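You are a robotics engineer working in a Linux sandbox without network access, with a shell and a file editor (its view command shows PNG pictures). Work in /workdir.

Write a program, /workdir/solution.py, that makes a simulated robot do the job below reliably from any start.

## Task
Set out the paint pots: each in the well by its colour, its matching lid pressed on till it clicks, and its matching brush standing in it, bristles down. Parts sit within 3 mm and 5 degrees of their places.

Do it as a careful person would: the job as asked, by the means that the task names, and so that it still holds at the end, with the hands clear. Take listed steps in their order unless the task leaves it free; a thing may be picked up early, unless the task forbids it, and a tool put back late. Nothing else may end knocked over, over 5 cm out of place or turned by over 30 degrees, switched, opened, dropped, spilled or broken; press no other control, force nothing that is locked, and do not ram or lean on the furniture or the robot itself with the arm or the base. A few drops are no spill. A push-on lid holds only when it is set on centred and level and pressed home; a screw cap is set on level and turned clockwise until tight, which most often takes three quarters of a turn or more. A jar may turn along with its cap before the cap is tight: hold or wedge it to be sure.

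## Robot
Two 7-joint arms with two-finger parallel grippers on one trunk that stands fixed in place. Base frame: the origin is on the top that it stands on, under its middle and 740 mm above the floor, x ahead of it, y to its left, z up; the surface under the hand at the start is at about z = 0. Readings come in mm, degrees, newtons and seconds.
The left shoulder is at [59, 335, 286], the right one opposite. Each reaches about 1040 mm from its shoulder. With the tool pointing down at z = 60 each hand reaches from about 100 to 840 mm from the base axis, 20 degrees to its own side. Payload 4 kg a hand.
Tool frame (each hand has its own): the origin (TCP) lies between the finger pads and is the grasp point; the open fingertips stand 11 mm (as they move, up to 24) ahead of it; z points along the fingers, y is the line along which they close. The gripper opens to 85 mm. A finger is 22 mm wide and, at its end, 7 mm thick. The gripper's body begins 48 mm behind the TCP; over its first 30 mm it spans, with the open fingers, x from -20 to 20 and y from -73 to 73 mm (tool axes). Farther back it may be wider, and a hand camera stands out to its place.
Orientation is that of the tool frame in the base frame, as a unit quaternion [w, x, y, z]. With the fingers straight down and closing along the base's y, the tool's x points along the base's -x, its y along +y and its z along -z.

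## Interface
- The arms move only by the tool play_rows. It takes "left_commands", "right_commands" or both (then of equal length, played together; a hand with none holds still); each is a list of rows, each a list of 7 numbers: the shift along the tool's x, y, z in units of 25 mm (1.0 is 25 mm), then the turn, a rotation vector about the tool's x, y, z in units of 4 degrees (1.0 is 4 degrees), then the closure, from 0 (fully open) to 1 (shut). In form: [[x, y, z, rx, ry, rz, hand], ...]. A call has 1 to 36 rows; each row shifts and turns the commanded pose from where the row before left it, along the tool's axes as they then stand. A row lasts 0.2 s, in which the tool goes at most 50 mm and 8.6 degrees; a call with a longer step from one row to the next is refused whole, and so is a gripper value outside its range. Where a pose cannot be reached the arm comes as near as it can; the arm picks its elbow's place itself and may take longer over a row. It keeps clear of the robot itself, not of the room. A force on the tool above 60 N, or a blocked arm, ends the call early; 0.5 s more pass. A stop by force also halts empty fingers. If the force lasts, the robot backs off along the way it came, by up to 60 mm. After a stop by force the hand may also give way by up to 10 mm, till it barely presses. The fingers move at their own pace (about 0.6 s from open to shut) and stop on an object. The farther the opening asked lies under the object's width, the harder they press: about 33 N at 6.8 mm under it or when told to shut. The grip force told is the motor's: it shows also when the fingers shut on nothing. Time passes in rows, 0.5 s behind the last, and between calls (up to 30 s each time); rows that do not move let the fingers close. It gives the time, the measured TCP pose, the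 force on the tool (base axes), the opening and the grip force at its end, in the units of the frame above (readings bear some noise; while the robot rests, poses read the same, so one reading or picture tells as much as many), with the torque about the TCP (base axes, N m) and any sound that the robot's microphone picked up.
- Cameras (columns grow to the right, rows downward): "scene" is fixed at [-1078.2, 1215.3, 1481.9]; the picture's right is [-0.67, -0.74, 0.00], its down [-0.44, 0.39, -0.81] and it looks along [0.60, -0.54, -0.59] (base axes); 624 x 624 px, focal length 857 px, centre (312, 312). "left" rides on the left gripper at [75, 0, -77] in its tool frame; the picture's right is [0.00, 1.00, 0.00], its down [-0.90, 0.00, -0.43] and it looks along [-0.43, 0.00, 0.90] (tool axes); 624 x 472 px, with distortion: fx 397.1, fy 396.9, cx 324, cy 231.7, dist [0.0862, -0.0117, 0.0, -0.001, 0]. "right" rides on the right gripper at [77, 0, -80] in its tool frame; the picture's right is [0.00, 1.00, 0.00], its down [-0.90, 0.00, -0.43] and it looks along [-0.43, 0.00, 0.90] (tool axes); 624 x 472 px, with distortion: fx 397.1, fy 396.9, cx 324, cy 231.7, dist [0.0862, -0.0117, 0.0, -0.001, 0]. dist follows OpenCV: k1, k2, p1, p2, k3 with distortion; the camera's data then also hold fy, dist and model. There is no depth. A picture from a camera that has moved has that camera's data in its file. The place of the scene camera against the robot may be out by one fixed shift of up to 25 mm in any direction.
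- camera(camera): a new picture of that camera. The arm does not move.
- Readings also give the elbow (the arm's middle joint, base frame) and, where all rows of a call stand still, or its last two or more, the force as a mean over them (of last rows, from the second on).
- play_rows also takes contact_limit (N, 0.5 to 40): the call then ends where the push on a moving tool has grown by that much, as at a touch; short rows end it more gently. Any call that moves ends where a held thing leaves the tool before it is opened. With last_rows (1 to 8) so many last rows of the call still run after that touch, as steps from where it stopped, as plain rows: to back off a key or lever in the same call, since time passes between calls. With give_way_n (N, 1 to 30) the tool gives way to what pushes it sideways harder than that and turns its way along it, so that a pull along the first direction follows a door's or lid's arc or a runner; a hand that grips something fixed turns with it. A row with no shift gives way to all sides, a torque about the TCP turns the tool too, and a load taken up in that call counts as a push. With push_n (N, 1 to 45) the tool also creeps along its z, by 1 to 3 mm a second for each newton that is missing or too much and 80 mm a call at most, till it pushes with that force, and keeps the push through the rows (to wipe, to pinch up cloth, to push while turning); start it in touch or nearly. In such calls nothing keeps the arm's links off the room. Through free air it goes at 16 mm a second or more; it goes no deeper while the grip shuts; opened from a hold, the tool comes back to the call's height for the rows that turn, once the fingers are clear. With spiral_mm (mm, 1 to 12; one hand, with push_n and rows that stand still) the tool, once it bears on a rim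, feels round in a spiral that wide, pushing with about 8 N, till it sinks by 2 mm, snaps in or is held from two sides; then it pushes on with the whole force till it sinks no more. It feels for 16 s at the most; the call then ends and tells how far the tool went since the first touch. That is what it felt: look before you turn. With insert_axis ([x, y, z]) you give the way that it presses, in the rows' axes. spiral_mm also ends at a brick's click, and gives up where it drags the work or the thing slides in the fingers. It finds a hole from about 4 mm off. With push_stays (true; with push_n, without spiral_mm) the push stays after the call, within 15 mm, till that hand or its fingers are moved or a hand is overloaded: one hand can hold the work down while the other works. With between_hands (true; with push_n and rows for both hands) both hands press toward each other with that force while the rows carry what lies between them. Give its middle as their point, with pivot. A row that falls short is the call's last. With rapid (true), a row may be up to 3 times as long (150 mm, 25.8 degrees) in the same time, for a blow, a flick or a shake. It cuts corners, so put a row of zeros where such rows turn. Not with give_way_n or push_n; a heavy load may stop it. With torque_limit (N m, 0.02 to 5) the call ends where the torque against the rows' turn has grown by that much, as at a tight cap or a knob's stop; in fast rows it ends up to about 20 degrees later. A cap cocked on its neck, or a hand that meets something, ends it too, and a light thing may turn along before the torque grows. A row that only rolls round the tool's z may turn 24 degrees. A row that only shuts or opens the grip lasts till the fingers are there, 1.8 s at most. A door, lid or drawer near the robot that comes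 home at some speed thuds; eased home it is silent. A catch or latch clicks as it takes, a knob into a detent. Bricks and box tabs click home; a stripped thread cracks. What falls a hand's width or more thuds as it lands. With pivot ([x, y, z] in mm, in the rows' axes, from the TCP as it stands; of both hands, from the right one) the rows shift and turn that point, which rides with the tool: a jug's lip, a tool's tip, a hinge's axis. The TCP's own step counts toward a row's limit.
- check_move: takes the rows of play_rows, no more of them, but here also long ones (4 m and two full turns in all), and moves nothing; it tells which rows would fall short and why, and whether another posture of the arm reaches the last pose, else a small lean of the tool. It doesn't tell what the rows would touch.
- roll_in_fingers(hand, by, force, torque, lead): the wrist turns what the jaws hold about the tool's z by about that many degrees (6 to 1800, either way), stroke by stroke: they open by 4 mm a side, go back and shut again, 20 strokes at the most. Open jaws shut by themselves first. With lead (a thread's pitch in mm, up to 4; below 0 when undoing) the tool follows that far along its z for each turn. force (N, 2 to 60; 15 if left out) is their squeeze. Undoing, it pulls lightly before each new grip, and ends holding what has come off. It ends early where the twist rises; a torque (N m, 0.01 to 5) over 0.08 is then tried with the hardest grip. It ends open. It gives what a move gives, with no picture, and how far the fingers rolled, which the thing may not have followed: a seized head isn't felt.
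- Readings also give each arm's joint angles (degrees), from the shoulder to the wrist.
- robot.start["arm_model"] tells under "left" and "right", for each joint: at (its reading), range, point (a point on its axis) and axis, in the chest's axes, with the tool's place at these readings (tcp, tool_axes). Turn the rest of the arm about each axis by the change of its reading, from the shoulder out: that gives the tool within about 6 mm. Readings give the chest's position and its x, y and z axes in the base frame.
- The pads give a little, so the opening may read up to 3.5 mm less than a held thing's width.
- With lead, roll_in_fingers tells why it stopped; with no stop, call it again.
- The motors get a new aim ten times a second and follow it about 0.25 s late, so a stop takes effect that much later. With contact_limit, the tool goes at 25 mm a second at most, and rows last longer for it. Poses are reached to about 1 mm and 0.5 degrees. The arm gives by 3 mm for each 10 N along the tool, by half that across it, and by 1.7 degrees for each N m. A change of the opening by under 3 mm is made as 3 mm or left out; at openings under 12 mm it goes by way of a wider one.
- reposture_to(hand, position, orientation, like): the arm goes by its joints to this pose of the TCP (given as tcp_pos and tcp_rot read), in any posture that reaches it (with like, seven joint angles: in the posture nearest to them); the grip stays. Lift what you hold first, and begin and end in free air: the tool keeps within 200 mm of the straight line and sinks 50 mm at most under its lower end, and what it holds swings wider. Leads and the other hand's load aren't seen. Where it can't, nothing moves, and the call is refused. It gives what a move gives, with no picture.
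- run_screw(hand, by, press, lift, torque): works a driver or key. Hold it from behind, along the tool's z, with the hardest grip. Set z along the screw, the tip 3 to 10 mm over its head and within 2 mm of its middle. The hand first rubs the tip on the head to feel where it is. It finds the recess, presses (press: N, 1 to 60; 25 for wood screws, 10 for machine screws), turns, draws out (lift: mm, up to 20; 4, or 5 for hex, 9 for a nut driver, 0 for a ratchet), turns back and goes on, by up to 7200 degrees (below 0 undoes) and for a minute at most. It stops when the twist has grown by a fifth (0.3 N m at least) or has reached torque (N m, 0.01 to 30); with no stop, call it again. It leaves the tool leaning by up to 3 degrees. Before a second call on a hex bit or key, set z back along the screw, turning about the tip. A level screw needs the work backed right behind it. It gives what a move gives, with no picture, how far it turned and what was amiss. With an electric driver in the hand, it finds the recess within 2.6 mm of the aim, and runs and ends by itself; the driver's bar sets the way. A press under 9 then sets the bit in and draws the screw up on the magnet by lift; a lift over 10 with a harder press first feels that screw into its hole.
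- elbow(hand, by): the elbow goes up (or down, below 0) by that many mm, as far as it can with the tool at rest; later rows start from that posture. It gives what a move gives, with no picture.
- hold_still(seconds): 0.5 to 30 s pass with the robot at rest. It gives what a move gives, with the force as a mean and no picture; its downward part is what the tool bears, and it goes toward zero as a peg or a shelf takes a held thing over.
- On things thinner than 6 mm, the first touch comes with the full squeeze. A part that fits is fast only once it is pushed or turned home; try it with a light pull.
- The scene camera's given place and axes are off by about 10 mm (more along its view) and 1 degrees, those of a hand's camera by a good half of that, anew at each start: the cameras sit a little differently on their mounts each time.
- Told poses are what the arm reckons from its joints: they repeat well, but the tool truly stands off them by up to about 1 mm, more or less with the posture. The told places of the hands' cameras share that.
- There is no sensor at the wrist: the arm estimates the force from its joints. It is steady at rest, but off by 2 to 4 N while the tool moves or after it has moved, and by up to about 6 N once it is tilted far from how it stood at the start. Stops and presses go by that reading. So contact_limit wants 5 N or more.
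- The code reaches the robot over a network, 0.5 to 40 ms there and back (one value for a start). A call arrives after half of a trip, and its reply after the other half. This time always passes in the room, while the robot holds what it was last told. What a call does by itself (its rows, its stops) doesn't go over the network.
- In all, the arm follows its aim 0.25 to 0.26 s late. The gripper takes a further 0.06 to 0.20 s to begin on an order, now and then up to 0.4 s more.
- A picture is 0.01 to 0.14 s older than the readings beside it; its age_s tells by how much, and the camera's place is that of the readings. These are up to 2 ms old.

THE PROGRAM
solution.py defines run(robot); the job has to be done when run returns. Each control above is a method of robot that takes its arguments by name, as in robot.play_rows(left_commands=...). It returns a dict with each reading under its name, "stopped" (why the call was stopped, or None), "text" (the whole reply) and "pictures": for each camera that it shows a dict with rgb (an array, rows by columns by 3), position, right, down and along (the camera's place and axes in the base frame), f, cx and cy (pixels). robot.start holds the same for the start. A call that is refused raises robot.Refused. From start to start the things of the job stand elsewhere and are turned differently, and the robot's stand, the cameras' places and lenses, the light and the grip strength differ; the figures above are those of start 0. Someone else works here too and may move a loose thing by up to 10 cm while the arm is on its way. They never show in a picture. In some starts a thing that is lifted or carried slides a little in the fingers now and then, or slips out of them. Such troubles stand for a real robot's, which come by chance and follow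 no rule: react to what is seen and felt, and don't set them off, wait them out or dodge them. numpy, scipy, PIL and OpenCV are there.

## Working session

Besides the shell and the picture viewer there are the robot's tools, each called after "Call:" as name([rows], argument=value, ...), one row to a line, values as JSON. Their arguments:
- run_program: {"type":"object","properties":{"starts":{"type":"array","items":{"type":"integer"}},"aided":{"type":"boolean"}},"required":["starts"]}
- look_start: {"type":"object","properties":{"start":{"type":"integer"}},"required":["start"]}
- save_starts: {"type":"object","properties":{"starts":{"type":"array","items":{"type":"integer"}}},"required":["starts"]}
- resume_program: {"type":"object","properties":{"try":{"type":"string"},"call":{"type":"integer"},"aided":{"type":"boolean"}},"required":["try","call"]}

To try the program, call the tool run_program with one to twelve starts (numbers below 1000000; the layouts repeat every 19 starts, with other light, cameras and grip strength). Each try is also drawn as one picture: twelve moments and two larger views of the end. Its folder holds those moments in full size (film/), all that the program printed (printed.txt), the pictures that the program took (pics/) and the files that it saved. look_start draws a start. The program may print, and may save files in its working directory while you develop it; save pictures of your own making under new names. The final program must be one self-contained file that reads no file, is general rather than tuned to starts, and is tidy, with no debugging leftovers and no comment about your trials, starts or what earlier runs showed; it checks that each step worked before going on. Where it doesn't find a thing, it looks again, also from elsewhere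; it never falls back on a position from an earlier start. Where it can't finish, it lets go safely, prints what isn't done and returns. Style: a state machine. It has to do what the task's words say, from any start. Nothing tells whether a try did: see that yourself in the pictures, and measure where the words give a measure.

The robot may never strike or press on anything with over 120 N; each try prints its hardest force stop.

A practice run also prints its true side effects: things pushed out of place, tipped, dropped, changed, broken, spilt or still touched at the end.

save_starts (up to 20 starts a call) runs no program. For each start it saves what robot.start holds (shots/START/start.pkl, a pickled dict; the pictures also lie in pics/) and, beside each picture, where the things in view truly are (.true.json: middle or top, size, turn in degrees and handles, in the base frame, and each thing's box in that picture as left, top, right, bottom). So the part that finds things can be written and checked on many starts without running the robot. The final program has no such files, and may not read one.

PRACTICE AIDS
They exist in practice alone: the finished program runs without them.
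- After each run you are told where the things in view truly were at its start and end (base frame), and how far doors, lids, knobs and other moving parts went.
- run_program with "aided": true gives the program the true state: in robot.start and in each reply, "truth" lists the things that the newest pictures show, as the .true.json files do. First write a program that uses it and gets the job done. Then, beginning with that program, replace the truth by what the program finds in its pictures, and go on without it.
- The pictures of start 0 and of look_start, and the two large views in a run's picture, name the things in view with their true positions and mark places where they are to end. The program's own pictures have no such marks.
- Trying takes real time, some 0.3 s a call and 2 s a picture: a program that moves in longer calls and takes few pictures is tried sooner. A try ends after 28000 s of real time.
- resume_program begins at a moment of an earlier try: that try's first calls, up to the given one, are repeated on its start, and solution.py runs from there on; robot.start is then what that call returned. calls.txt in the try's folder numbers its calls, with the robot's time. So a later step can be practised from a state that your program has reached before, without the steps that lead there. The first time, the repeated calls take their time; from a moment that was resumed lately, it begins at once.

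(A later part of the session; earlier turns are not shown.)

Call:
run_program(starts=[16], aided=true)

```text
start 16: the program ran to its end; ended at 617 s after 436 calls; force stops 0; side effects: pp green lid is still touched; picture: runs/009_start16/film.png
truly, at the start (base frame, mm): red paint pot middle [371.0, 304.0, 30.0], turned 144.0 degrees; red chubby brush middle [361.0, -411.0, 24.0], turned -122.0 degrees; yellow paint pot middle [224.0, 459.0, 30.0], turned 59.0 degrees; yellow chubby brush middle [440.0, -283.0, 24.0], turned -122.0 degrees; green paint pot middle [328.0, 425.0, 30.0], turned -81.0 degrees; green chubby brush middle [388.0, -368.0, 24.0], turned -122.0 degrees; blue paint pot middle [235.0, 240.0, 30.0], turned -43.0 degrees; blue chubby brush middle [413.0, -327.0, 24.0], turned -122.0 degrees; red funnel lid middle [444.0, 36.0, 29.0], turned -82.0 degrees; yellow funnel lid middle [465.0, -123.0, 29.0], turned -82.0 degrees; green funnel lid middle [434.0, 115.0, 29.0], turned -82.0 degrees; blue funnel lid middle [455.0, -43.0, 29.0], turned -82.0 degrees; lid block middle [450.0, -4.0, 19.0], turned -82.0 degrees; leaflet middle [649.0, -18.0, 133.0], turned -86.0 degrees; brush rest middle [400.0, -347.0, 13.0], turned -122.0 degrees
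truly, at the end (base frame, mm): red paint pot middle [310.0, 140.0, 38.0], turned 115.0 degrees; red chubby brush middle [361.0, -411.0, 24.0], turned -122.0 degrees; yellow paint pot middle [310.0, 60.0, 38.0], turned 78.0 degrees; yellow chubby brush middle [440.0, -283.0, 24.0], turned -122.0 degrees; green paint pot middle [310.0, -20.0, 38.0], turned -85.0 degrees; green chubby brush middle [388.0, -368.0, 24.0], turned -122.0 degrees; blue paint pot middle [310.0, -100.0, 38.0], turned -23.0 degrees; blue chubby brush middle [413.0, -327.0, 24.0], turned -122.0 degrees; red funnel lid middle [310.0, 140.0, 50.0], turned -82.0 degrees; yellow funnel lid middle [310.0, 60.0, 50.0], turned -82.0 degrees; green funnel lid middle [366.0, 325.0, 629.0], turned -24.0 degrees; blue funnel lid middle [455.0, -43.0, 29.0], turned -82.0 degrees
something on the table has moved
insert green lid: it cannot be made out in the fingers
carry green lid: it cannot be made out in the fingers
carry green lid: it cannot be made out in the fingers
insert green lid: it cannot be made out in the fingers
insert green lid: it cannot be made out in the fingers
Not done: green lid, blue lid, red brush, yellow brush, green brush, blue brush
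```

```bash
cd /workdir; ls; ls dev; wc -l dev/s*.py; cat runs/009_start16/log.txt | head -300
```

```text
dev
pics
runs
shots
solution.py
start0
v
ba0.py
base0.py
build.sh
c1.py
dbg.py
fake.py
kin0.py
kin1.py
lib.py
mont.py
ov.py
p1.py
p2.py
p3.py
p4.py
s1_base.py
s2_arm.py
s3_plan.py
s4_vision.py
s5_body.py
s6_job.py
t1.py
t10.py
t2.py
t3.py
t4.py
t5.py
t6.py
t6b.py
t7.py
t8.py
t9.py
tab.py
truth.py
u.py
  237 dev/s1_base.py
  151 dev/s2_arm.py
  189 dev/s3_plan.py
  486 dev/s4_vision.py
  151 dev/s5_body.py
  376 dev/s6_job.py
 1590 total
CALIBRATE None cpu 0
  #1 t1 play l  [413.4 200.9 360. ] F [-0.7 -0.8  0.6] w 85.2 0.0 
  #2 t3 play r  [ 443.3 -119.8  360.7] F [ 0.2 -0.4  1.9] w 85.2 0.0 
  #3 t6 repo r  [ 359.9 -328.8  635.9] F [ 0.5  0.7 -0.5] w 85.2 0.1 
  #4 t9 repo l  [328.4  21.7 351.1] F [-1.   1.  -0.1] w 85.2 0.0 
  #7 t13 repo l  [297.9  63.9 308.8] F [-1.  -2.2  1.4] w 85.2 0.1 
  #10 t22 repo l  [254.4  31.4 268.6] F [-0.5  0.8  0.6] w 85.2 0.1 
  #13 t27 repo l  [266.  -12.9 168.9] F [-0.9 -2.6  2.1] w 85.2 0.2 
  #16 t33 repo l  [259.2  41.7 159. ] F [-1.1 -1.9 -0.9] w 85.2 0.1 
  #19 t40 repo l  [308.3  69.2 146. ] F [-3.1 -3.   1.6] w 85.2 0.0 
  #20 t45 repo l  [338.7  41.  159.2] F [-2.  -0.6  0.3] w 85.2 0.1 
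  #23 t49 repo l  [338.8  40.9 239.8] F [ 0.1 -1.3 -0.4] w 85.2 0.1 
  #24 t51 repo l  [360.4 328.9 635. ] F [-0.3 -0.3  0.2] w 85.2 0.0 
  #25 t55 repo r  [348.8  -2.1 353.3] F [0.3 0.8 1.1] w 85.2 0.0 
  #28 t60 repo r  [295.2 -19.8 309.2] F [ 0.7  1.5 -0.3] w 85.2 0.1 
  #31 t69 repo r  [253.3   9.  269.4] F [-0.6  0.6  0.2] w 85.2 0.0 
  #34 t74 repo r  [265.4  52.6 168.9] F [-0.1 -0.7  0.6] w 85.2 0.1 
  #37 t80 repo r  [258.   -2.2 159.3] F [-1.1  1.3  1.1] w 85.2 0.1 
  #40 t86 repo r  [306.2 -28.2 145. ] F [-1.   0.2  1.5] w 85.2 0.0 
  #41 t92 repo r  [337.5  -1.5 159.1] F [ 0.  -0.1  0.7] w 85.2 0.1 
[309.4  20.   -0.1] [array([-2.4, -1.2, -4.5, -0.3,  0.2, -0.1]), array([ 1.3,  3.1, 10.3,  0.1, -0.7,  0.1])]
MAP None cpu 5
  #44 t96 repo r  [ 152.6 -141.4  381.3] F [0.8 0.7 1.5] w 85.2 0.1 
  #47 t101 repo r  [ 201.2 -365.1  382.2] F [-0.8  0.   0.7] w 85.2 0.1 
  #50 t105 repo r  [ 420.6 -296.1  382.3] F [-2.   0.7  1.8] w 85.2 0.1 
  #53 t109 repo r  [ 531.  -103.2  381.2] F [ 0.4 -0.2  0.9] w 85.2 0.0 
  #56 t112 repo r  [ 615.3 -214.1  365. ] F [-1.6  0.8  1. ] w 85.2 0.3 
  #59 t115 repo r  [328.3 -22.  381.9] F [0.5 1.1 0.5] w 85.2 0.1 
  #62 t119 repo r  [ 360.2 -328.8  635.6] F [0.  2.4 0.6] w 85.2 0.1 
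  #63 t121 repo l  [147.6 151.8 381.1] F [-1.1  0.2  0.1] w 85.2 0.0 
  #66 t128 repo l  [199.4 443.3 381.5] F [-1.  -1.7 -0.3] w 85.2 0.0 
  #69 t131 repo l  [419.  372.  380.6] F [-4.3  1.8  0.4] w 85.2 0.0 
  #72 t135 repo l  [531.2 102.5 380.8] F [-2.9  0.6 -0.9] w 85.2 0.0 
  #75 t138 repo l  [615.7 213.7 364.6] F [-2.  -0.9 -1. ] w 85.2 0.1 
  #78 t142 repo l  [327.9  21.7 381.5] F [-1.3 -1.9 -0.3] w 85.2 0.0 
  #81 t148 repo l  [359.8 329.2 635.4] F [-2.9  0.1 -0.9] w 85.2 0.1 
  #82 t150 repo r  [ 387.4 -391.2  330.9] F [1.  1.1 0.5] w 85.2 0.0 
  #85 t154 repo r  [471.8 -42.  331.6] F [ 0.3  0.1 -0.3] w 85.2 0.1 
[ -56.  792. -576.  620.] [449.2  -4.    7.4] [ 398.6 -348.   -31.9] [553.9 -25.8   4.2] {'rpot': ([372.0, 304.0, 30.0], 0), 'ypot': ([225.0, 459.0, 30.0], 0), 'gpot': ([329.0, 425.0, 30.0], 0), 'bpot': ([235.0, 240.0, 30.0], 0), 'rlid': ([444.0, 36.0, 30.0], 1), 'ylid': ([464.0, -123.0, 29.0], 1), 'glid': ([433.0, 115.0, 29.0], 0), 'blid': ([454.0, -43.0, 30.0], 0), 'rbrush': ([360.0, -411.0, 24.0], 90), 'ybrush': ([439.0, -283.0, 25.0], 90), 'gbrush': ([387.0, -368.0, 23.0], 90), 'bbrush': ([412.0, -327.0, 23.0], 90)}
CHOOSE  cpu 18
FIND ('pot', 'red') cpu 18
  #88 t167 repo r  [ 359.9 -329.1  635.7] F [ 1.   1.2 -0.7] w 85.2 0.0 
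  #89 t170 repo l  [379.2 273.  204.3] F [ 0.4 -0.6  0.9] w 85.2 0.0 
   find ('pot', 'red') pics [91] at [371.8 303.5  30.3] ax [-0.  -0.1 57.3] moved [ 0.  -0.6 -0.1] 0.1 score 0.96 ERR [ 0.8 -0.5  0.3] tilt 0
   plan left 20 -6 lean -15.0 cost 1.2 to [309.7 140.   38. ]
PICK ('pot', 'red') cpu 20
  #92 t175 repo l  [384.1 299.2 110.1] F [-0.8 -1.8  0.8] w 85.2 0.0 
  #93 t176 play l  [384.2 299.2 110.1] F [-0.7 -1.9  0.6] w 74.5 0.0 
   CHANGE in 95
MAP ('pot', 'red') cpu 20
  #96 t181 repo l  [120.7 172.9 381. ] F [-1.4 -0.4  0.2] w 74.5 0.1 
  #97 t182 play l  [120.8 172.9 380.9] F [-1.3 -0.3  0.2] w 85.2 0.0 
  #100 t186 repo l  [245.5 399.2 382.2] F [-3.5 -4.   1.1] w 85.2 0.2 
  #103 t189 repo l  [386.2 339.5 380.9] F [-2.7  0.6  0. ] w 85.2 0.1 
  #106 t193 repo l  [496.6  97.4 380.7] F [-2.1  0.1  0.4] w 85.2 0.0 
  #109 t196 repo l  [661.  322.1 381. ] F [-2.3 -2.3  1.2] w 85.2 0.1 
  #112 t200 repo l  [300.5  43.2 380.7] F [-0.1 -0.5  0.9] w 85.2 0.1 
  #115 t203 repo l  [360.4 329.2 635.6] F [-3.4 -1.1 -2.9] w 85.2 0.0 
  #116 t205 repo r  [ 148.  -151.1  381.1] F [1.  1.1 1. ] w 85.2 0.1 
  #119 t210 repo r  [ 201.4 -365.1  382.1] F [-0.8 -0.3 -0.3] w 85.2 0.0 
  #122 t213 repo r  [ 419.2 -372.6  380.6] F [-0.3  1.   1.6] w 85.2 0.1 
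  #125 t218 repo r  [ 531.7 -104.5  381.5] F [-2.   0.7  1.9] w 85.2 0.0 
  #128 t221 repo r  [ 676.9 -337.7  381. ] F [-0.4  0.8 -0.5] w 85.2 0.2 
  #131 t226 repo r  [322.3 -31.3 380.5] F [ 0.6 -1.1  1.6] w 85.2 0.1 
  #134 t233 repo r  [ 411.2 -391.2  330.9] F [-0.8 -0.3  0.7] w 85.2 0.0 
  #137 t237 repo r  [472.7 -42.  330.8] F [-2.8  1.1 -0.7] w 85.2 0.0 
[-148.  792. -576.  620.] [449.5  -4.    7.4] [ 398.3 -347.7  -32. ] [553.7 -26.5   4.3] {'rpot': ([447.0, 257.0, 31.0], 0), 'ypot': ([224.0, 459.0, 29.0], 0), 'gpot': ([329.0, 425.0, 29.0], 0), 'bpot': ([235.0, 240.0, 30.0], 0), 'rlid': ([444.0, 36.0, 30.0], 1), 'ylid': ([464.0, -123.0, 29.0], 1), 'glid': ([434.0, 115.0, 29.0], 1), 'blid': ([454.0, -43.0, 30.0], 0), 'rbrush': ([360.0, -411.0, 24.0], 90), 'ybrush': ([439.0, -283.0, 25.0], 89), 'gbrush': ([387.0, -368.0, 25.0], 89), 'bbrush': ([412.0, -327.0, 24.0], 90)}
CHOOSE  cpu 32
FIND ('pot', 'red') cpu 32
  #140 t249 repo r  [ 360.3 -328.9  634.9] F [-0.6  1.2  0.8] w 85.2 0.0 
  #141 t252 repo l  [424.7 233.7 204.5] F [-1.5 -1.   2.6] w 85.2 0.2 
   find ('pot', 'red') pics [143] at [447.3 257.5  30.6] ax [-0.2 -0.1 57.3] moved [0.  0.1 0.1] 0.1 score 0.96 ERR [ 0.3 -0.5  0.6] tilt 0
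   plan left 20 0 lean 0.0 cost 0.7 to [309.7 140.   38. ]
PICK ('pot', 'red') cpu 32
  #144 t260 repo l  [438.9 243.2 156.8] F [-0.7 -2.2 -0.3] w 85.2 0.1 
  #145 t267 repo l  [447.1 257.1 108. ] F [-2.6 -1.4  1.2] w 85.2 0.0 
  #146 t268 play l  [447.1 257.1 107.9] F [-2.6 -1.5  1.3] w 74.5 0.1 
   pick ('pot', 'red') pics [143, 148] at [447.6 257.8  30.6] ax [-0.1  0.2 57.3] moved [0.3 0.3 0.6] 0.3 score 0.91 ERR [ 0.6 -0.2  0.6] tilt 0
  #149 t270 play l  [447.8 258.4  94.8] F [-0.7 -2.4  1.9] w 74.5 0.1 
  #150 t272 play l {'contact_limit': 7} [446.4 258.4  49.5] F [-2.6  0.2  1.8] w 74.5 0.1 
  #151 t273 play l  [447.2 257.9  49.5] F [-3.1  0.5  1.4] w 50.0 17.8 
  #152 t275 play l  [446.8 258.2 144. ] F [-2.9 -1.3 -2.5] w 50.0 17.2 
CARRY ('pot', 'red') cpu 33
  #153 t277 repo l  [310.1 140.1 143.2] F [ 0.4  1.6 -1.2] w 50.0 17.4 
   register 155 [-1.1  0.1 -0.1]
   inspect ('pot', 'red') pics [155] at [309.5 140.9 125.2] ax [ 0.1  0.8 57.3] moved [-0.6  1.1  1.5] 0.7 score 0.70 ERR [-0.5  0.9  1.2] tilt 0
   inspect ('pot', 'red') pics [155] at [309.5 140.9 125.2] ax [ 0.1  0.8 57.3] moved [-0.6 -2.3  1.3] 10.6 score 0.70 ERR [-0.5  0.9  1.2] tilt 0
   inspect ('pot', 'red') pics [155] at [309.5 140.8 125.2] ax [ 0.1  0.8 57.3] moved [-0.6  4.5  1.2] 9.3 score 0.70 ERR [-0.5  0.8  1.2] tilt 0
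   inspect ('pot', 'red') pics [155] at [309.4 136.5 122.6] ax [-0.2 -9.  56.6] moved [ -0.7 -10.6  -2.4] 12.8 score 0.45 ERR [-0.6 -3.5 -1.4] tilt 0
   inspect ('pot', 'red') pics [155] at [309.5 140.8 125.2] ax [ 0.2  0.8 57.3] moved [-0.6  8.3 -0.1] 21.3 score 0.70 ERR [-0.5  0.8  1.2] tilt 0
   inspect ('pot', 'red') pics [155] at [309.4 136.5 122.7] ax [-0.1 -9.2 56.6] moved [ -0.7 -15.9  -5.3] 30.6 score 0.45 ERR [-0.6 -3.5 -1.3] tilt 0
   inspect ('pot', 'red') pics [155] at [309.5 142.5 125.2] ax [-0.1  5.3 57.1] moved [-0.6 15.2 -3.3] 34.8 score 0.48 ERR [-0.5  2.5  1.2] tilt 0
INSERT ('pot', 'red') cpu 33
  #156 t280 play l  [309.4 139.3  82.1] F [-3.1 -2.8  2.2] w 50.0 17.7 
  #157 t281 play l  [310.4 138.5  81.5] F [-3.2 -1.7  0.6] w 50.0 17.6 
  #158 t282 play l  [310.  138.8  81.4] F [-3.1 -1.3  1.3] w 50.0 17.8 
   register 160 [-1.  -0.3 -0.1]
   inspect ('pot', 'red') pics [160] at [310.1 139.8  63.8] ax [-0.1 -0.3 57.3] moved [ 0.3 -0.   0.1] 0.1 score 0.72 ERR [0.1 0.8 1.8] tilt 1
   inspect ('pot', 'red') pics [160] at [310.1 139.8  63.8] ax [-0.1 -0.3 57.3] moved [ 0.3 -3.1 -0.4] 9.9 score 0.72 ERR [0.1 0.8 1.8] tilt 1
   inspect ('pot', 'red') pics [160] at [310.1 139.8  63.8] ax [-0.1 -0.3 57.3] moved [ 0.3  3.  -0. ] 10.0 score 0.72 ERR [0.1 0.8 1.8] tilt 1
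   inspect ('pot', 'red') pics [160] at [310.1 139.8  63.8] ax [-0.1 -0.3 57.3] moved [ 0.4 -6.5 -1.6] 21.9 score 0.72 ERR [0.1 0.8 1.8] tilt 1
   inspect ('pot', 'red') pics [160] at [310.1 139.7  63.8] ax [-0.  -0.3 57.3] moved [ 0.3  6.6 -0.9] 22.0 score 0.72 ERR [0.1 0.7 1.8] tilt 1
   inspect ('pot', 'red') pics [160] at [310.2 136.1  61.4] ax [ 0.3 -8.8 56.6] moved [  0.5 -14.9  -7.1] 31.4 score 0.47 ERR [ 0.2 -2.9 -0.6] tilt 1
   inspect ('pot', 'red') pics [160] at [309.7 145.5  68.1] ax [-0.  16.3 54.9] moved [-0.1 17.3  0.9] 23.2 score 0.27 ERR [-0.3  6.5  6.1] tilt 1
  #161 t284 play l  [308.9 140.1  79.4] F [-2.4 -1.6  2. ] w 50.0 17.8 
  #162 t285 play l  [310.1 138.7  78.1] F [-2.9 -1.4  1.3] w 50.0 17.4 
  #163 t285 play l  [309.9 139.7  78.7] F [-1.8 -2.1  0.2] w 50.0 17.6 
  #164 t287 play l {'contact_limit': 6} [309.8 139.6  58.4] F [ 0.  -1.2  0.6] w 50.0 17.9 stopped in row 7 (left hand): the force on the tool changed by as much as was asked; the commanded pose now lies on the row's line, as far along as the tool got
  #165 t304 play l {'push_n': 9, 'spiral_mm': 4} [310.  140.6  55. ] F [-1.7 -1.5  8.6] w 49.6 17.5 
  #166 t305 play l {'contact_limit': 6} [310.  140.5  55. ] F [-2.2 -1.3 11. ] w 49.6 17.2 
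RELEASE ('pot', 'red') cpu 33
  #167 t307 play l  [309.9 140.5  54.9] F [-2.8 -1.2  1.4] w 74.0 0.0 
  #168 t309 play l  [309.  142.1  96.3] F [-2.  -1.1 -1.9] w 74.0 0.0 
  #169 t309 play l  [308.4 141.8 106.8] F [-0.3 -1.1 -0.8] w 74.0 0.2 
CHECK ('pot', 'red') cpu 33
   register 171 [-1.2 -0.1 -0.3]
   is_home ('pot', 'red') pics [171] at [309.5 141.7  38.6] ax [ 0.4 -1.5 57.3] moved [-0.2  1.7  0.6] 1.5 score 0.80 ERR [-0.5  1.7  0.6] tilt 0
CHOOSE  cpu 33
FIND ('pot', 'yellow') cpu 33
  #172 t316 repo l  [225.4 488.9 203.3] F [-0.9 -0.5 -0.1] w 74.0 0.0 
  #173 t317 play l  [225.1 489.2 203.1] F [-1.8 -0.6  0.7] w 85.2 0.2 
   find ('pot', 'yellow') pics [175] at [225.  458.6  29.7] ax [ 0.1  0.2 57.3] moved [ 0.8 -0.6  0.8] 0.6 score 0.96 ERR [ 1.  -0.4 -0.3] tilt 0
   plan left 20 -6 lean -15.0 cost 1.6 to [309.5  60.   38. ]
PICK ('pot', 'yellow') cpu 34
  #176 t322 repo l  [237.5 463.1 110. ] F [-1.9 -0.5  2.1] w 85.2 0.0 
  #177 t322 play l  [237.5 463.1 110. ] F [-2.  -0.5  1.9] w 74.5 0.0 
   pick ('pot', 'yellow') pics [175, 179] at [224.9 458.6  30.2] ax [ 0.4  0.1 57.3] moved [-0.   0.   0.2] 0.4 score 0.89 ERR [ 0.9 -0.4  0.2] tilt 0
  #180 t324 play l  [236.6 462.7  99.6] F [-0.8 -1.1  2.5] w 74.5 0.1 
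  #181 t327 play l {'contact_limit': 7} [227.2 459.8  55.4] F [-1.1 -0.3  2.3] w 74.5 0.1 
  #182 t328 play l  [227.1 459.6  55.7] F [-0.7 -0.5  0.8] w 50.0 17.5 
  #183 t330 play l  [227.3 458.7 149.9] F [-1.2  0.2 -2.3] w 50.0 17.4 
CARRY ('pot', 'yellow') cpu 34
  #184 t332 repo l  [251.7 378.2 208.1] F [-3.3  1.5  0.8] w 50.0 17.7 
  #185 t335 repo l  [311.4  60.8 148.5] F [0.  2.1 1.1] w 50.0 17.4 
   register 187 [-1.3 -0.1 -0.4]
   inspect ('pot', 'yellow') pics [187] at [308.5  59.5 122.9] ax [ 0.2  0.1 57.3] moved [-1.1  0.1  0.1] 0.4 score 0.76 ERR [-0.5 -0.5 -0.1] tilt 0
   inspect ('pot', 'yellow') pics [187] at [308.6  59.6 123. ] ax [ 0.1  0.  57.3] moved [-3.6 -1.9  0. ] 10.3 score 0.76 ERR [-0.4 -0.4  0. ] tilt 0
   inspect ('pot', 'yellow') pics [187] at [308.4  59.4 122.9] ax [ 0.2  0.1 57.3] moved [ 1.5  2.3 -0.4] 9.6 score 0.74 ERR [-0.6 -0.6 -0.1] tilt 0
   inspect ('pot', 'yellow') pics [187] at [308.8  59.8 123.1] ax [ 0.1 -0.  57.3] moved [-6.6 -4.4 -0.8] 22.2 score 0.68 ERR [-0.2 -0.2  0.1] tilt 0
   inspect ('pot', 'yellow') pics [187] at [308.4  59.3 122.8] ax [ 0.2  0.2 57.3] moved [ 4.4  4.7 -1.7] 21.6 score 0.73 ERR [-0.6 -0.7 -0.2] tilt 0
   inspect ('pot', 'yellow') pics [187] at [311.   61.6 123. ] ax [-34.4 -28.3  36. ] moved [-8.6 -6.1 -4. ] 10.9 score 0.30 ERR [ 2.   1.6 -0. ] tilt 0
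   inspect ('pot', 'yellow') pics [187] at [311.1  61.4 123.3] ax [ 7.9  6.5 56.4] moved [11.1 10.1 -4.7] 29.6 score 0.32 ERR [2.1 1.4 0.3] tilt 0
INSERT ('pot', 'yellow') cpu 35
  #188 t338 play l  [312.   61.5  90.2] F [-2.1 -1.7  1.9] w 50.0 17.2 
  #189 t339 play l  [312.   61.5  89.7] F [-2.6 -2.   2. ] w 50.0 17.4 
   register 191 [-1.2 -0.1 -0.4]
   inspect ('pot', 'yellow') pics [191] at [309.2  59.5  64. ] ax [ 0.1  0.2 57.3] moved [-0.1 -0.4 -0. ] 0.1 score 0.80 ERR [-0.8 -0.5 -0. ] tilt 0
  #192 t341 play l  [312.1  62.5  86.3] F [-2.2 -1.1  1.9] w 50.0 17.6 
  #193 t341 play l  [312.8  61.5  87.6] F [-3.1 -1.4  0.2] w 50.0 17.4 
  #194 t342 play l  [312.6  61.2  86.4] F [-1.5 -0.8  0.3] w 50.0 17.1 
  #195 t344 play l {'contact_limit': 6} [312.2  61.8  63.3] F [-2.  -1.8  3.2] w 50.0 17.2 stopped in row 7 (left hand): the force on the tool changed by as much as was asked; the commanded pose now lies on the row's line, as far along as the tool got
RELEASE ('pot', 'yellow') cpu 35
  #196 t345 play l  [311.8  62.6  63.4] F [-1.7 -0.9  2.9] w 74.0 0.1 
  #197 t347 play l  [321.4  70.2 107.4] F [-2.   0.2 -2.4] w 74.0 0.0 
  #198 t347 play l  [320.9  70.  109.6] F [-1.7 -0.1 -3.1] w 74.0 0.0 
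CHECK ('pot', 'yellow') cpu 35
   register 200 [-1.7  0.1 -0.6]
   is_home ('pot', 'yellow') pics [200] at [310.2  60.6  38.7] ax [-0.2 -0.1 57.3] moved [0.7 0.7 0.7] 0.3 score 0.77 ERR [0.2 0.6 0.7] tilt 0
CHOOSE  cpu 35
FIND ('pot', 'green') cpu 35
  #201 t352 repo l  [355.9 439.2 203.1] F [ 1.1 -3.1 -1. ] w 74.0 0.1 
  #202 t353 play l  [355.9 439.1 203.1] F [ 0.9 -2.9 -1.1] w 85.2 0.1 
   find ('pot', 'green') pics [204] at [328.7 424.4  29.8] ax [ 0.2 -0.1 57.3] moved [-0.  -0.4  0.7] 0.8 score 0.96 ERR [ 0.7 -0.6 -0.2] tilt 0
   plan left 20 -6 lean -15.0 cost 1.5 to [309.3 -20.   38. ]
PICK ('pot', 'green') cpu 36
  #205 t358 repo l  [339.1 415.9 110.1] F [-1.9 -0.3  0.5] w 85.2 0.1 
  #206 t359 play l  [338.9 416.  110. ] F [-1.9 -0.5  0.6] w 74.0 0.2 
   pick ('pot', 'green') pics [204, 208] at [328.6 424.3  30.4] ax [ 0.2 -0.2 57.3] moved [-0.1 -0.   0.4] 0.3 score 0.91 ERR [ 0.6 -0.7  0.4] tilt 0
  #209 t360 play l  [338.  415.5  99. ] F [-1.1 -1.7  2.4] w 74.0 0.0 
  #210 t363 play l {'contact_limit': 7} [330.5 424.1  55.9] F [ 1.1 -2.7  2.9] w 74.0 0.1 
  #211 t364 play l  [330.3 423.9  55.8] F [ 1.3 -2.4  3.4] w 49.6 17.6 
  #212 t366 play l  [330.4 424.5 149.8] F [-1.1 -1.4 -0.9] w 49.6 18.1 
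CARRY ('pot', 'green') cpu 36
  #213 t370 repo l  [310.3 -21.4 148.6] F [-0.2  1.5  0.5] w 49.6 17.7 
   register 215 [-0.7  0.3 -0.5]
   inspect ('pot', 'green') pics [215] at [307.9 -19.2 123.4] ax [ 0.5  0.  57.3] moved [-1.1  1.3  0.6] 0.4 score 0.77 ERR [-1.1  0.8 -0.6] tilt 0
   inspect ('pot', 'green') pics [215] at [308.  -19.3 123.5] ax [ 0.5  0.1 57.3] moved [-3.7  3.4  0.4] 10.3 score 0.80 ERR [-1.   0.7 -0.5] tilt 0
INSERT ('pot', 'green') cpu 36
  #216 t372 play l  [312.1 -21.2  89.4] F [-1.5 -1.   2.4] w 49.6 18.2 
  #217 t373 play l  [311.4 -22.4  90.4] F [-1.6  0.5  0.6] w 49.6 18.5 
  #218 t374 play l  [311.2 -21.5  90.2] F [-2.   0.9  0. ] w 49.6 17.5 
   register 220 [-1.1  0.2 -0.7]
   inspect ('pot', 'green') pics [220] at [308.2 -19.3  63.5] ax [-0.1 -0.3 57.3] moved [-0.7  0.4 -0.6] 0.2 score 0.70 ERR [-1.8  0.7 -0.5] tilt 0
   inspect ('pot', 'green') pics [220] at [308.2 -19.3  63.5] ax [-0.1 -0.3 57.3] moved [-3.4  2.7 -0.7] 10.1 score 0.70 ERR [-1.8  0.7 -0.5] tilt 0
   inspect ('pot', 'green') pics [220] at [308.2 -19.3  63.5] ax [-0.1 -0.3 57.3] moved [ 2.  -1.8 -1.2] 9.9 score 0.71 ERR [-1.8  0.7 -0.5] tilt 0
   inspect ('pot', 'green') pics [220] at [308.3 -19.4  63.6] ax [-0.1 -0.2 57.3] moved [-6.6  5.3 -1.6] 22.1 score 0.70 ERR [-1.7  0.6 -0.4] tilt 0
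   inspect ('pot', 'green') pics [220] at [306.2 -16.8  61.9] ax [ 0.3 -1.3 57.3] moved [ 3.  -1.9 -4.3] 20.9 score 0.56 ERR [-3.8  3.2 -2.1] tilt 0
   inspect ('pot', 'green') pics [220] at [314.1 -24.2  65.5] ax [-35.5  29.2  34.2] moved [-5.   4.1 -2.5] 13.4 score 0.38 ERR [ 4.1 -4.2  1.5] tilt 0
   inspect ('pot', 'green') pics [220] at [310.6 -20.5  64.2] ax [ 14.2 -13.9  53.8] moved [11.4 -8.9 -5.5] 19.8 score 0.21 ERR [ 0.6 -0.5  0.2] tilt 0
  #221 t376 play l  [312.4 -22.2  87.5] F [-2.6  0.1  0.8] w 49.6 18.1 
  #222 t378 play l {'contact_limit': 6} [311.4 -21.9  63.8] F [-2.3  1.5  4.6] w 49.6 18.0 stopped in row 7 (left hand): the force on the tool changed by as much as was asked; the commanded pose now lies on the row's line, as far along as the tool got
RELEASE ('pot', 'green') cpu 37
  #223 t379 play l  [312.3 -21.7  63.8] F [-2.2 -0.2  2.8] w 74.0 0.0 
  #224 t380 play l  [321.2 -29.3 108.3] F [-2.4  0.2 -1.4] w 74.0 0.1 
  #225 t381 play l  [321.1 -29.3 108.9] F [-2.4  0.3 -1.2] w 74.0 0.1 
CHECK ('pot', 'green') cpu 37
   register 227 [-1.2  0.5 -0.6]
   is_home ('pot', 'green') pics [227] at [309.9 -20.4  38.2] ax [-0.1  0.1 57.3] moved [ 0.6 -0.4  0.2] 0.1 score 0.74 ERR [-0.1 -0.4  0.2] tilt 0
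CHOOSE  cpu 37
FIND ('pot', 'blue') cpu 37
  #228 t385 repo l  [261.  223.7 204.3] F [-1.1 -1.7  0.9] w 74.0 0.1 
  #229 t386 play l  [261.1 223.5 205.1] F [-1.2 -0.9  0.8] w 84.8 0.1 
   find ('pot', 'blue') pics [231] at [235.1 239.8  30.4] ax [-0.1  0.1 57.3] moved [ 0.  -0.4  0.2] 0.2 score 0.96 ERR [ 0.1 -0.2  0.4] tilt 0
   plan right 20 0 lean 0.0 cost 0.7 to [ 309.1 -100.    38. ]
PICK ('pot', 'blue') cpu 37
  #232 t392 repo l  [360.8 329.  635.1] F [-1.1 -1.7 -2.4] w 85.2 0.0 
  #233 t396 repo r  [477.3 -17.4 432.8] F [-0.7  0.7  1.8] w 85.2 0.1 
  #234 t398 repo r  [234.4 239.2 107.9] F [0.1 1.  0.9] w 85.2 0.0 
  #235 t399 play r  [235.3 239.5 107.8] F [0.4 1.3 0.5] w 74.5 0.0 
   pick ('pot', 'blue') pics [231, 237] at [234.2 240.   30.3] ax [-0.   0.1 57.3] moved [-0.9  0.2  0.3] 0.1 score 0.88 ERR [-0.8 -0.   0.3] tilt 0
  #238 t401 play r  [234.3 239.8  95.2] F [-0.1 -0.3 -0.5] w 74.5 0.1 
  #239 t404 play r {'contact_limit': 7} [233.7 239.4  49.6] F [-0.9 -0.7  1.5] w 74.0 0.0 
  #240 t404 play r  [233.5 239.3  49.5] F [-1.1 -0.7  1.6] w 50.0 17.3 
  #241 t407 play r  [234.1 240.1 143. ] F [0.4 0.9 0.8] w 50.0 17.9 
CARRY ('pot', 'blue') cpu 37
  #242 t410 repo r  [ 308.9 -100.   142.3] F [-0.7  1.6 -0.6] w 50.0 18.2 
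   register 244 [ 0.  -0.1 -0.9]
   inspect ('pot', 'blue') pics [244] at [307.6 -99.5 122.3] ax [-0.2  0.1 57.3] moved [-1.1  0.  -0.5] 0.3 score 0.83 ERR [-1.4 -0.5 -0.7] tilt 0
INSERT ('pot', 'blue') cpu 38
  #245 t413 play r  [ 311.1 -100.9   84.2] F [-1.1  0.6  0.9] w 50.0 18.4 
  #246 t414 play r  [ 310.  -101.1   84.1] F [-1.4  0.7  0. ] w 50.0 17.9 
  #247 t414 play r  [310.7 -99.6  82.7] F [-2.1  0.   0.6] w 50.0 18.2 
   register 249 [ 0.2  0.  -0.9]
   inspect ('pot', 'blue') pics [249] at [ 309.9 -101.1   63.1] ax [-0.9  2.6 57.2] moved [ 0.6 -1.9  0.2] 2.5 score 0.54 ERR [-0.1 -2.1 -0.9] tilt 0
   inspect ('pot', 'blue') pics [249] at [ 309.8 -100.8   63.2] ax [-0.9  2.3 57.2] moved [ 2.2 -4.6 -0.2] 12.3 score 0.52 ERR [-0.2 -1.8 -0.8] tilt 0
   inspect ('pot', 'blue') pics [249] at [ 309.9 -101.2   63.1] ax [-0.9  2.7 57.2] moved [-1.1  1.  -0. ] 7.4 score 0.57 ERR [-0.1 -2.2 -0.9] tilt 0
   inspect ('pot', 'blue') pics [249] at [ 311.7 -103.6   61. ] ax [ 3.7 -6.  56.9] moved [  6.1 -10.7  -3.8] 14.8 score 0.24 ERR [ 1.7 -4.6 -3. ] tilt 0
   inspect ('pot', 'blue') pics [249] at [ 309.9 -101.2   63.1] ax [-0.9  2.6 57.2] moved [-3.2  4.5 -0.9] 19.5 score 0.53 ERR [-0.1 -2.2 -0.9] tilt 0
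   inspect ('pot', 'blue') pics [249] at [301.9 -92.7  71.3] ax [ 17.5 -30.   45.6] moved [-1.2 -4.2  3. ] 2.5 score 0.03 ERR [-8.1  6.3  7.3] tilt 0
   inspect ('pot', 'blue') pics [249] at [ 312.9 -106.1   69.2] ax [-19.4  33.4  42.4] moved [-2.9  4.2  2.3] 2.1 score 0.16 ERR [ 2.9 -7.1  5.2] tilt 0
  #250 t417 play r  [309.2 -99.7  84.2] F [0.3 1.4 1.1] w 50.0 18.0 
  #251 t417 play r  [311.2 -99.1  84.1] F [-1.  -0.1  1.2] w 50.0 17.9 
  #252 t418 play r  [310.4 -99.4  83.8] F [-0.9  1.1  2.1] w 50.0 17.6 
   register 254 [ 0.  -0.4 -1. ]
   inspect ('pot', 'blue') pics [254] at [308.4 -98.3  64.5] ax [ 0.6 -1.2 57.3] moved [-0.8  1.8  0.6] 1.8 score 0.62 ERR [-1.6 -0.3  0.5] tilt 3
   inspect ('pot', 'blue') pics [254] at [308.3 -98.   64.8] ax [ 0.7 -1.6 57.3] moved [ 0.8 -0.8  0.5] 8.0 score 0.65 ERR [-1.7  0.   0.8] tilt 3
   inspect ('pot', 'blue') pics [254] at [308.5 -98.5  64.4] ax [ 0.5 -1.1 57.3] moved [-2.5  4.6  0.2] 11.5 score 0.62 ERR [-1.5 -0.5  0.4] tilt 3
   inspect ('pot', 'blue') pics [254] at [308.3 -98.   64.8] ax [ 0.6 -1.5 57.3] moved [ 2.9 -4.3 -0.6] 20.0 score 0.66 ERR [-1.7  0.   0.8] tilt 3
   inspect ('pot', 'blue') pics [254] at [308.3 -97.9  64.8] ax [ 0.6 -1.6 57.3] moved [-4.6  8.6 -0.6] 24.0 score 0.64 ERR [-1.7  0.1  0.8] tilt 3
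   inspect ('pot', 'blue') pics [254] at [ 310.3 -101.3   62.3] ax [  8.  -13.5  55.1] moved [  7.6 -12.2  -6.3] 23.8 score 0.20 ERR [ 0.3 -3.3 -1.7] tilt 3
   inspect ('pot', 'blue') pics [254] at [ 312.2 -106.    70.5] ax [-19.1  33.5  42.3] moved [-3.4  5.2  1.9] 2.0 score 0.17 ERR [ 2.2 -8.   6.5] tilt 3
  #255 t420 play r  [ 311.6 -101.6   83.2] F [-0.3  0.9  0.3] w 50.0 18.3 
  #256 t421 play r  [ 309.8 -100.8   82.8] F [-0.5  0.1  2.4] w 50.0 17.9 
  #257 t422 play r  [ 310.6 -100.8   82.5] F [-1.2  0.6  1. ] w 50.0 17.8 
   register 259 [ 0.2  0.  -0.8]
   inspect ('pot', 'blue') pics [259] at [ 309.9 -101.2   63.1] ax [-0.6  1.5 57.3] moved [ 1.  -1.3 -0.5] 1.3 score 0.55 ERR [-0.1 -1.2  0.1] tilt 1
   inspect ('pot', 'blue') pics [259] at [ 309.9 -101.1   63.2] ax [-0.6  1.4 57.3] moved [ 2.6 -4.1 -1. ] 11.3 score 0.55 ERR [-0.1 -1.1  0.2] tilt 1
   inspect ('pot', 'blue') pics [259] at [ 309.9 -101.3   63.1] ax [-0.6  1.6 57.3] moved [-0.7  1.4 -0.5] 8.6 score 0.57 ERR [-0.1 -1.3  0.1] tilt 1
   inspect ('pot', 'blue') pics [259] at [ 311.4 -103.8   61. ] ax [ 3.7 -5.7 56.9] moved [ 6.  -9.9 -4.6] 14.9 score 0.27 ERR [ 1.4 -3.8 -2. ] tilt 1
   inspect ('pot', 'blue') pics [259] at [308.2 -98.2  66. ] ax [-4.2  9.4 56.4] moved [-4.4  7.9  1.6] 12.0 score 0.35 ERR [-1.8  1.8  3. ] tilt 1
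   inspect ('pot', 'blue') pics [259] at [308.4 -89.4  70.3] ax [ 17.5 -30.2  45.5] moved [5.3 0.4 1.3] 2.3 score 0.03 ERR [-1.6 10.6  7.3] tilt 1
   inspect ('pot', 'blue') pics [259] at [ 312.6 -106.6   69.3] ax [-19.2  33.4  42.4] moved [-2.7  4.1  2.4] 2.0 score 0.17 ERR [ 2.6 -6.6  6.3] tilt 1
  #260 t424 play r  [ 310.  -100.7   84.1] F [-1.   0.2  0.7] w 50.0 17.9 
  #261 t425 play r  [310.4 -99.3  82.3] F [ 0.  -0.2  0. ] w 50.0 18.3 
  #262 t426 play r  [ 309.5 -100.7   83.9] F [ 0.2 -1.3 -0.1] w 50.0 17.8 
   register 264 [ 0.2 -0.  -0.8]
   inspect ('pot', 'blue') pics [264] at [307.6 -99.4  65.1] ax [ 0.5 -1.3 57.3] moved [-1.1  1.   0.5] 1.3 score 0.67 ERR [-1.4  0.6  0.1] tilt 2
   inspect ('pot', 'blue') pics [264] at [307.5 -99.1  65.3] ax [ 0.5 -1.5 57.3] moved [ 0.5 -1.6  0.3] 8.5 score 0.64 ERR [-1.5  0.9  0.3] tilt 2
   inspect ('pot', 'blue') pics [264] at [307.8 -99.9  64.9] ax [ 0.3 -0.9 57.3] moved [-2.6  3.5  0.1] 10.9 score 0.60 ERR [-1.2  0.1 -0.1] tilt 2
   inspect ('pot', 'blue') pics [264] at [ 308.1 -100.2   64.4] ax [ 2.5 -3.8 57.1] moved [ 3.1 -6.  -1.8] 17.6 score 0.32 ERR [-0.9 -0.2 -0.6] tilt 2
   inspect ('pot', 'blue') pics [264] at [307.6 -99.6  65. ] ax [ 0.6 -1.1 57.3] moved [-4.8  7.2 -0.7] 23.2 score 0.64 ERR [-1.4  0.4  0. ] tilt 2
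   inspect ('pot', 'blue') pics [264] at [306.9 -96.1  66.4] ax [ 0.9 -4.6 57.1] moved [ 4.4 -6.2 -3.1] 35.7 score 0.57 ERR [-2.1  3.9  1.4] tilt 2
   inspect ('pot', 'blue') pics [264] at [306.  -96.7  68.7] ax [-5.9 10.9 55.9] moved [-9.  14.6 -0. ] 27.4 score 0.24 ERR [-3.   3.3  3.7] tilt 2
  #265 t428 play r  [ 311.6 -100.9   79.5] F [ 1.1  2.  -0.7] w 50.0 18.0 
  #266 t428 play r  [ 310.4 -101.5   79.7] F [0.5 0.2 0.6] w 50.0 17.9 
  #267 t429 play r  [ 310.1 -100.4   80.6] F [-2.1  0.6 -0.7] w 50.0 17.8 
  #268 t431 play r {'contact_limit': 6} [ 310.5 -100.8   57.5] F [-1.3  0.3  1.1] w 50.0 18.0 stopped in row 7 (right hand): the force on the tool changed by as much as was asked; the commanded pose now lies on the row's line, as far along as the tool got
RELEASE ('pot', 'blue') cpu 39
  #269 t432 play r  [ 311.6 -100.5   57.4] F [-0.4 -0.1  1.5] w 74.0 0.0 
  #270 t434 play r  [ 311.1 -101.7  103.3] F [-0.5  0.2 -0.1] w 74.0 0.2 
  #271 t434 play r  [ 311.8 -101.4  108.2] F [-0.2 -0.4  1.8] w 74.0 0.0 
CHECK ('pot', 'blue') cpu 39
   register 273 [-0.1 -0.1 -1. ]
   is_home ('pot', 'blue') pics [273] at [308.6 -99.2  37.6] ax [ 0.9 -1.1 57.3] moved [-0.5  0.8 -0.4] 1.4 score 0.88 ERR [-1.4  0.8 -0.4] tilt 0
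CHOOSE  cpu 39
FIND ('lid', 'red') cpu 39
  #274 t438 repo r  [412.4  45.  203.2] F [0.6 1.4 0.1] w 74.0 0.0 
  #275 t439 play r  [412.3  44.9 204.3] F [ 0.9  1.3 -0.4] w 85.2 0.1 
   find ('lid', 'red') pics [277] at [443.3  36.2  30.2] ax [-1.9  0.8 57.3] moved [-0.3  0.2  0.4] 0.9 score 0.90 ERR [-0.7  0.2  1.2] tilt 0
   plan right 16 -14.5 lean 0.0 cost 2.8 to [309.7 140.   50.5]
PICK ('lid', 'red') cpu 40
  #278 t448 repo r  [443.9  35.9 106.9] F [-0.8 -0.1  1.5] w 85.2 0.1 
  #279 t449 play r  [443.9  35.9 106.9] F [-0.8  0.1  1.5] w 76.0 0.1 
   pick ('lid', 'red') pics [277, 281] at [443.1  36.6  30.9] ax [-0.1  0.1 57.3] moved [-0.2  0.4  2.4] 0.2 score 0.87 ERR [-0.9  0.6  1.9] tilt 0
  #282 t450 play r  [442.3  36.8 103.7] F [-0.5 -0.5  0.9] w 76.0 0.0 
  #283 t453 play r {'contact_limit': 7} [443.4  36.9  58.8] F [-0.9  0.4  0. ] w 76.0 0.1 
  #284 t454 play r  [443.3  36.8  59.2] F [-0.4  0.5  0.7] w 54.1 13.8 
  #285 t456 play r  [443.8  36.6 146.8] F [-0.3  0.7  0.6] w 54.1 13.9 
CARRY ('lid', 'red') cpu 40
  #286 t458 repo r  [309.7 139.8 146.2] F [ 1.5 -0.1  1.1] w 54.1 13.5 
   register 288 [ 1.1 -0.3 -0.7]
   inspect ('lid', 'red') pics [288] at [307.9 138.7 113.5] ax [ 4.   2.3 57.1] moved [-1.6 -1.  -2. ] 4.6 score 0.73 ERR [-3.1 -1.3 -2.5] tilt 0
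   inspect ('lid', 'red') pics [288] at [308.3 138.9 114. ] ax [ 3.1  1.7 57.2] moved [-3.6 -2.2 -1.7] 13.6 score 0.74 ERR [-2.7 -1.1 -2. ] tilt 0
   inspect ('lid', 'red') pics [288] at [307.5 138.5 113.2] ax [ 4.8  2.7 57. ] moved [ 0.5  0.2 -2.6] 4.5 score 0.73 ERR [-3.5 -1.5 -2.8] tilt 0
   inspect ('lid', 'red') pics [288] at [309.1 139.4 114.9] ax [ 1.4  0.8 57.3] moved [-5.6 -3.3 -1.7] 23.6 score 0.66 ERR [-1.9 -0.6 -1.1] tilt 0
   inspect ('lid', 'red') pics [288] at [307.1 138.3 112.8] ax [ 5.7  3.3 56.9] moved [ 2.9  1.7 -4. ] 15.5 score 0.70 ERR [-3.9 -1.7 -3.2] tilt 0
   inspect ('lid', 'red') pics [288] at [314.3 144.4 123.7] ax [-17.5 -10.6  53.5] moved [-4.2 -0.5  4.6] 19.0 score 0.12 ERR [3.3 4.4 7.7] tilt 0
   inspect ('lid', 'red') pics [288] at [298.  133.1 111.3] ax [36.4 21.2 38.9] moved [-2.5 -1.4 -8.1] 7.3 score 0.45 ERR [-13.   -6.9  -4.7] tilt 0
INSERT ('lid', 'red') cpu 40
  #289 t461 play r  [309.1 140.8  97.5] F [-1.2  1.6  0.3] w 56.8 20.7 
```

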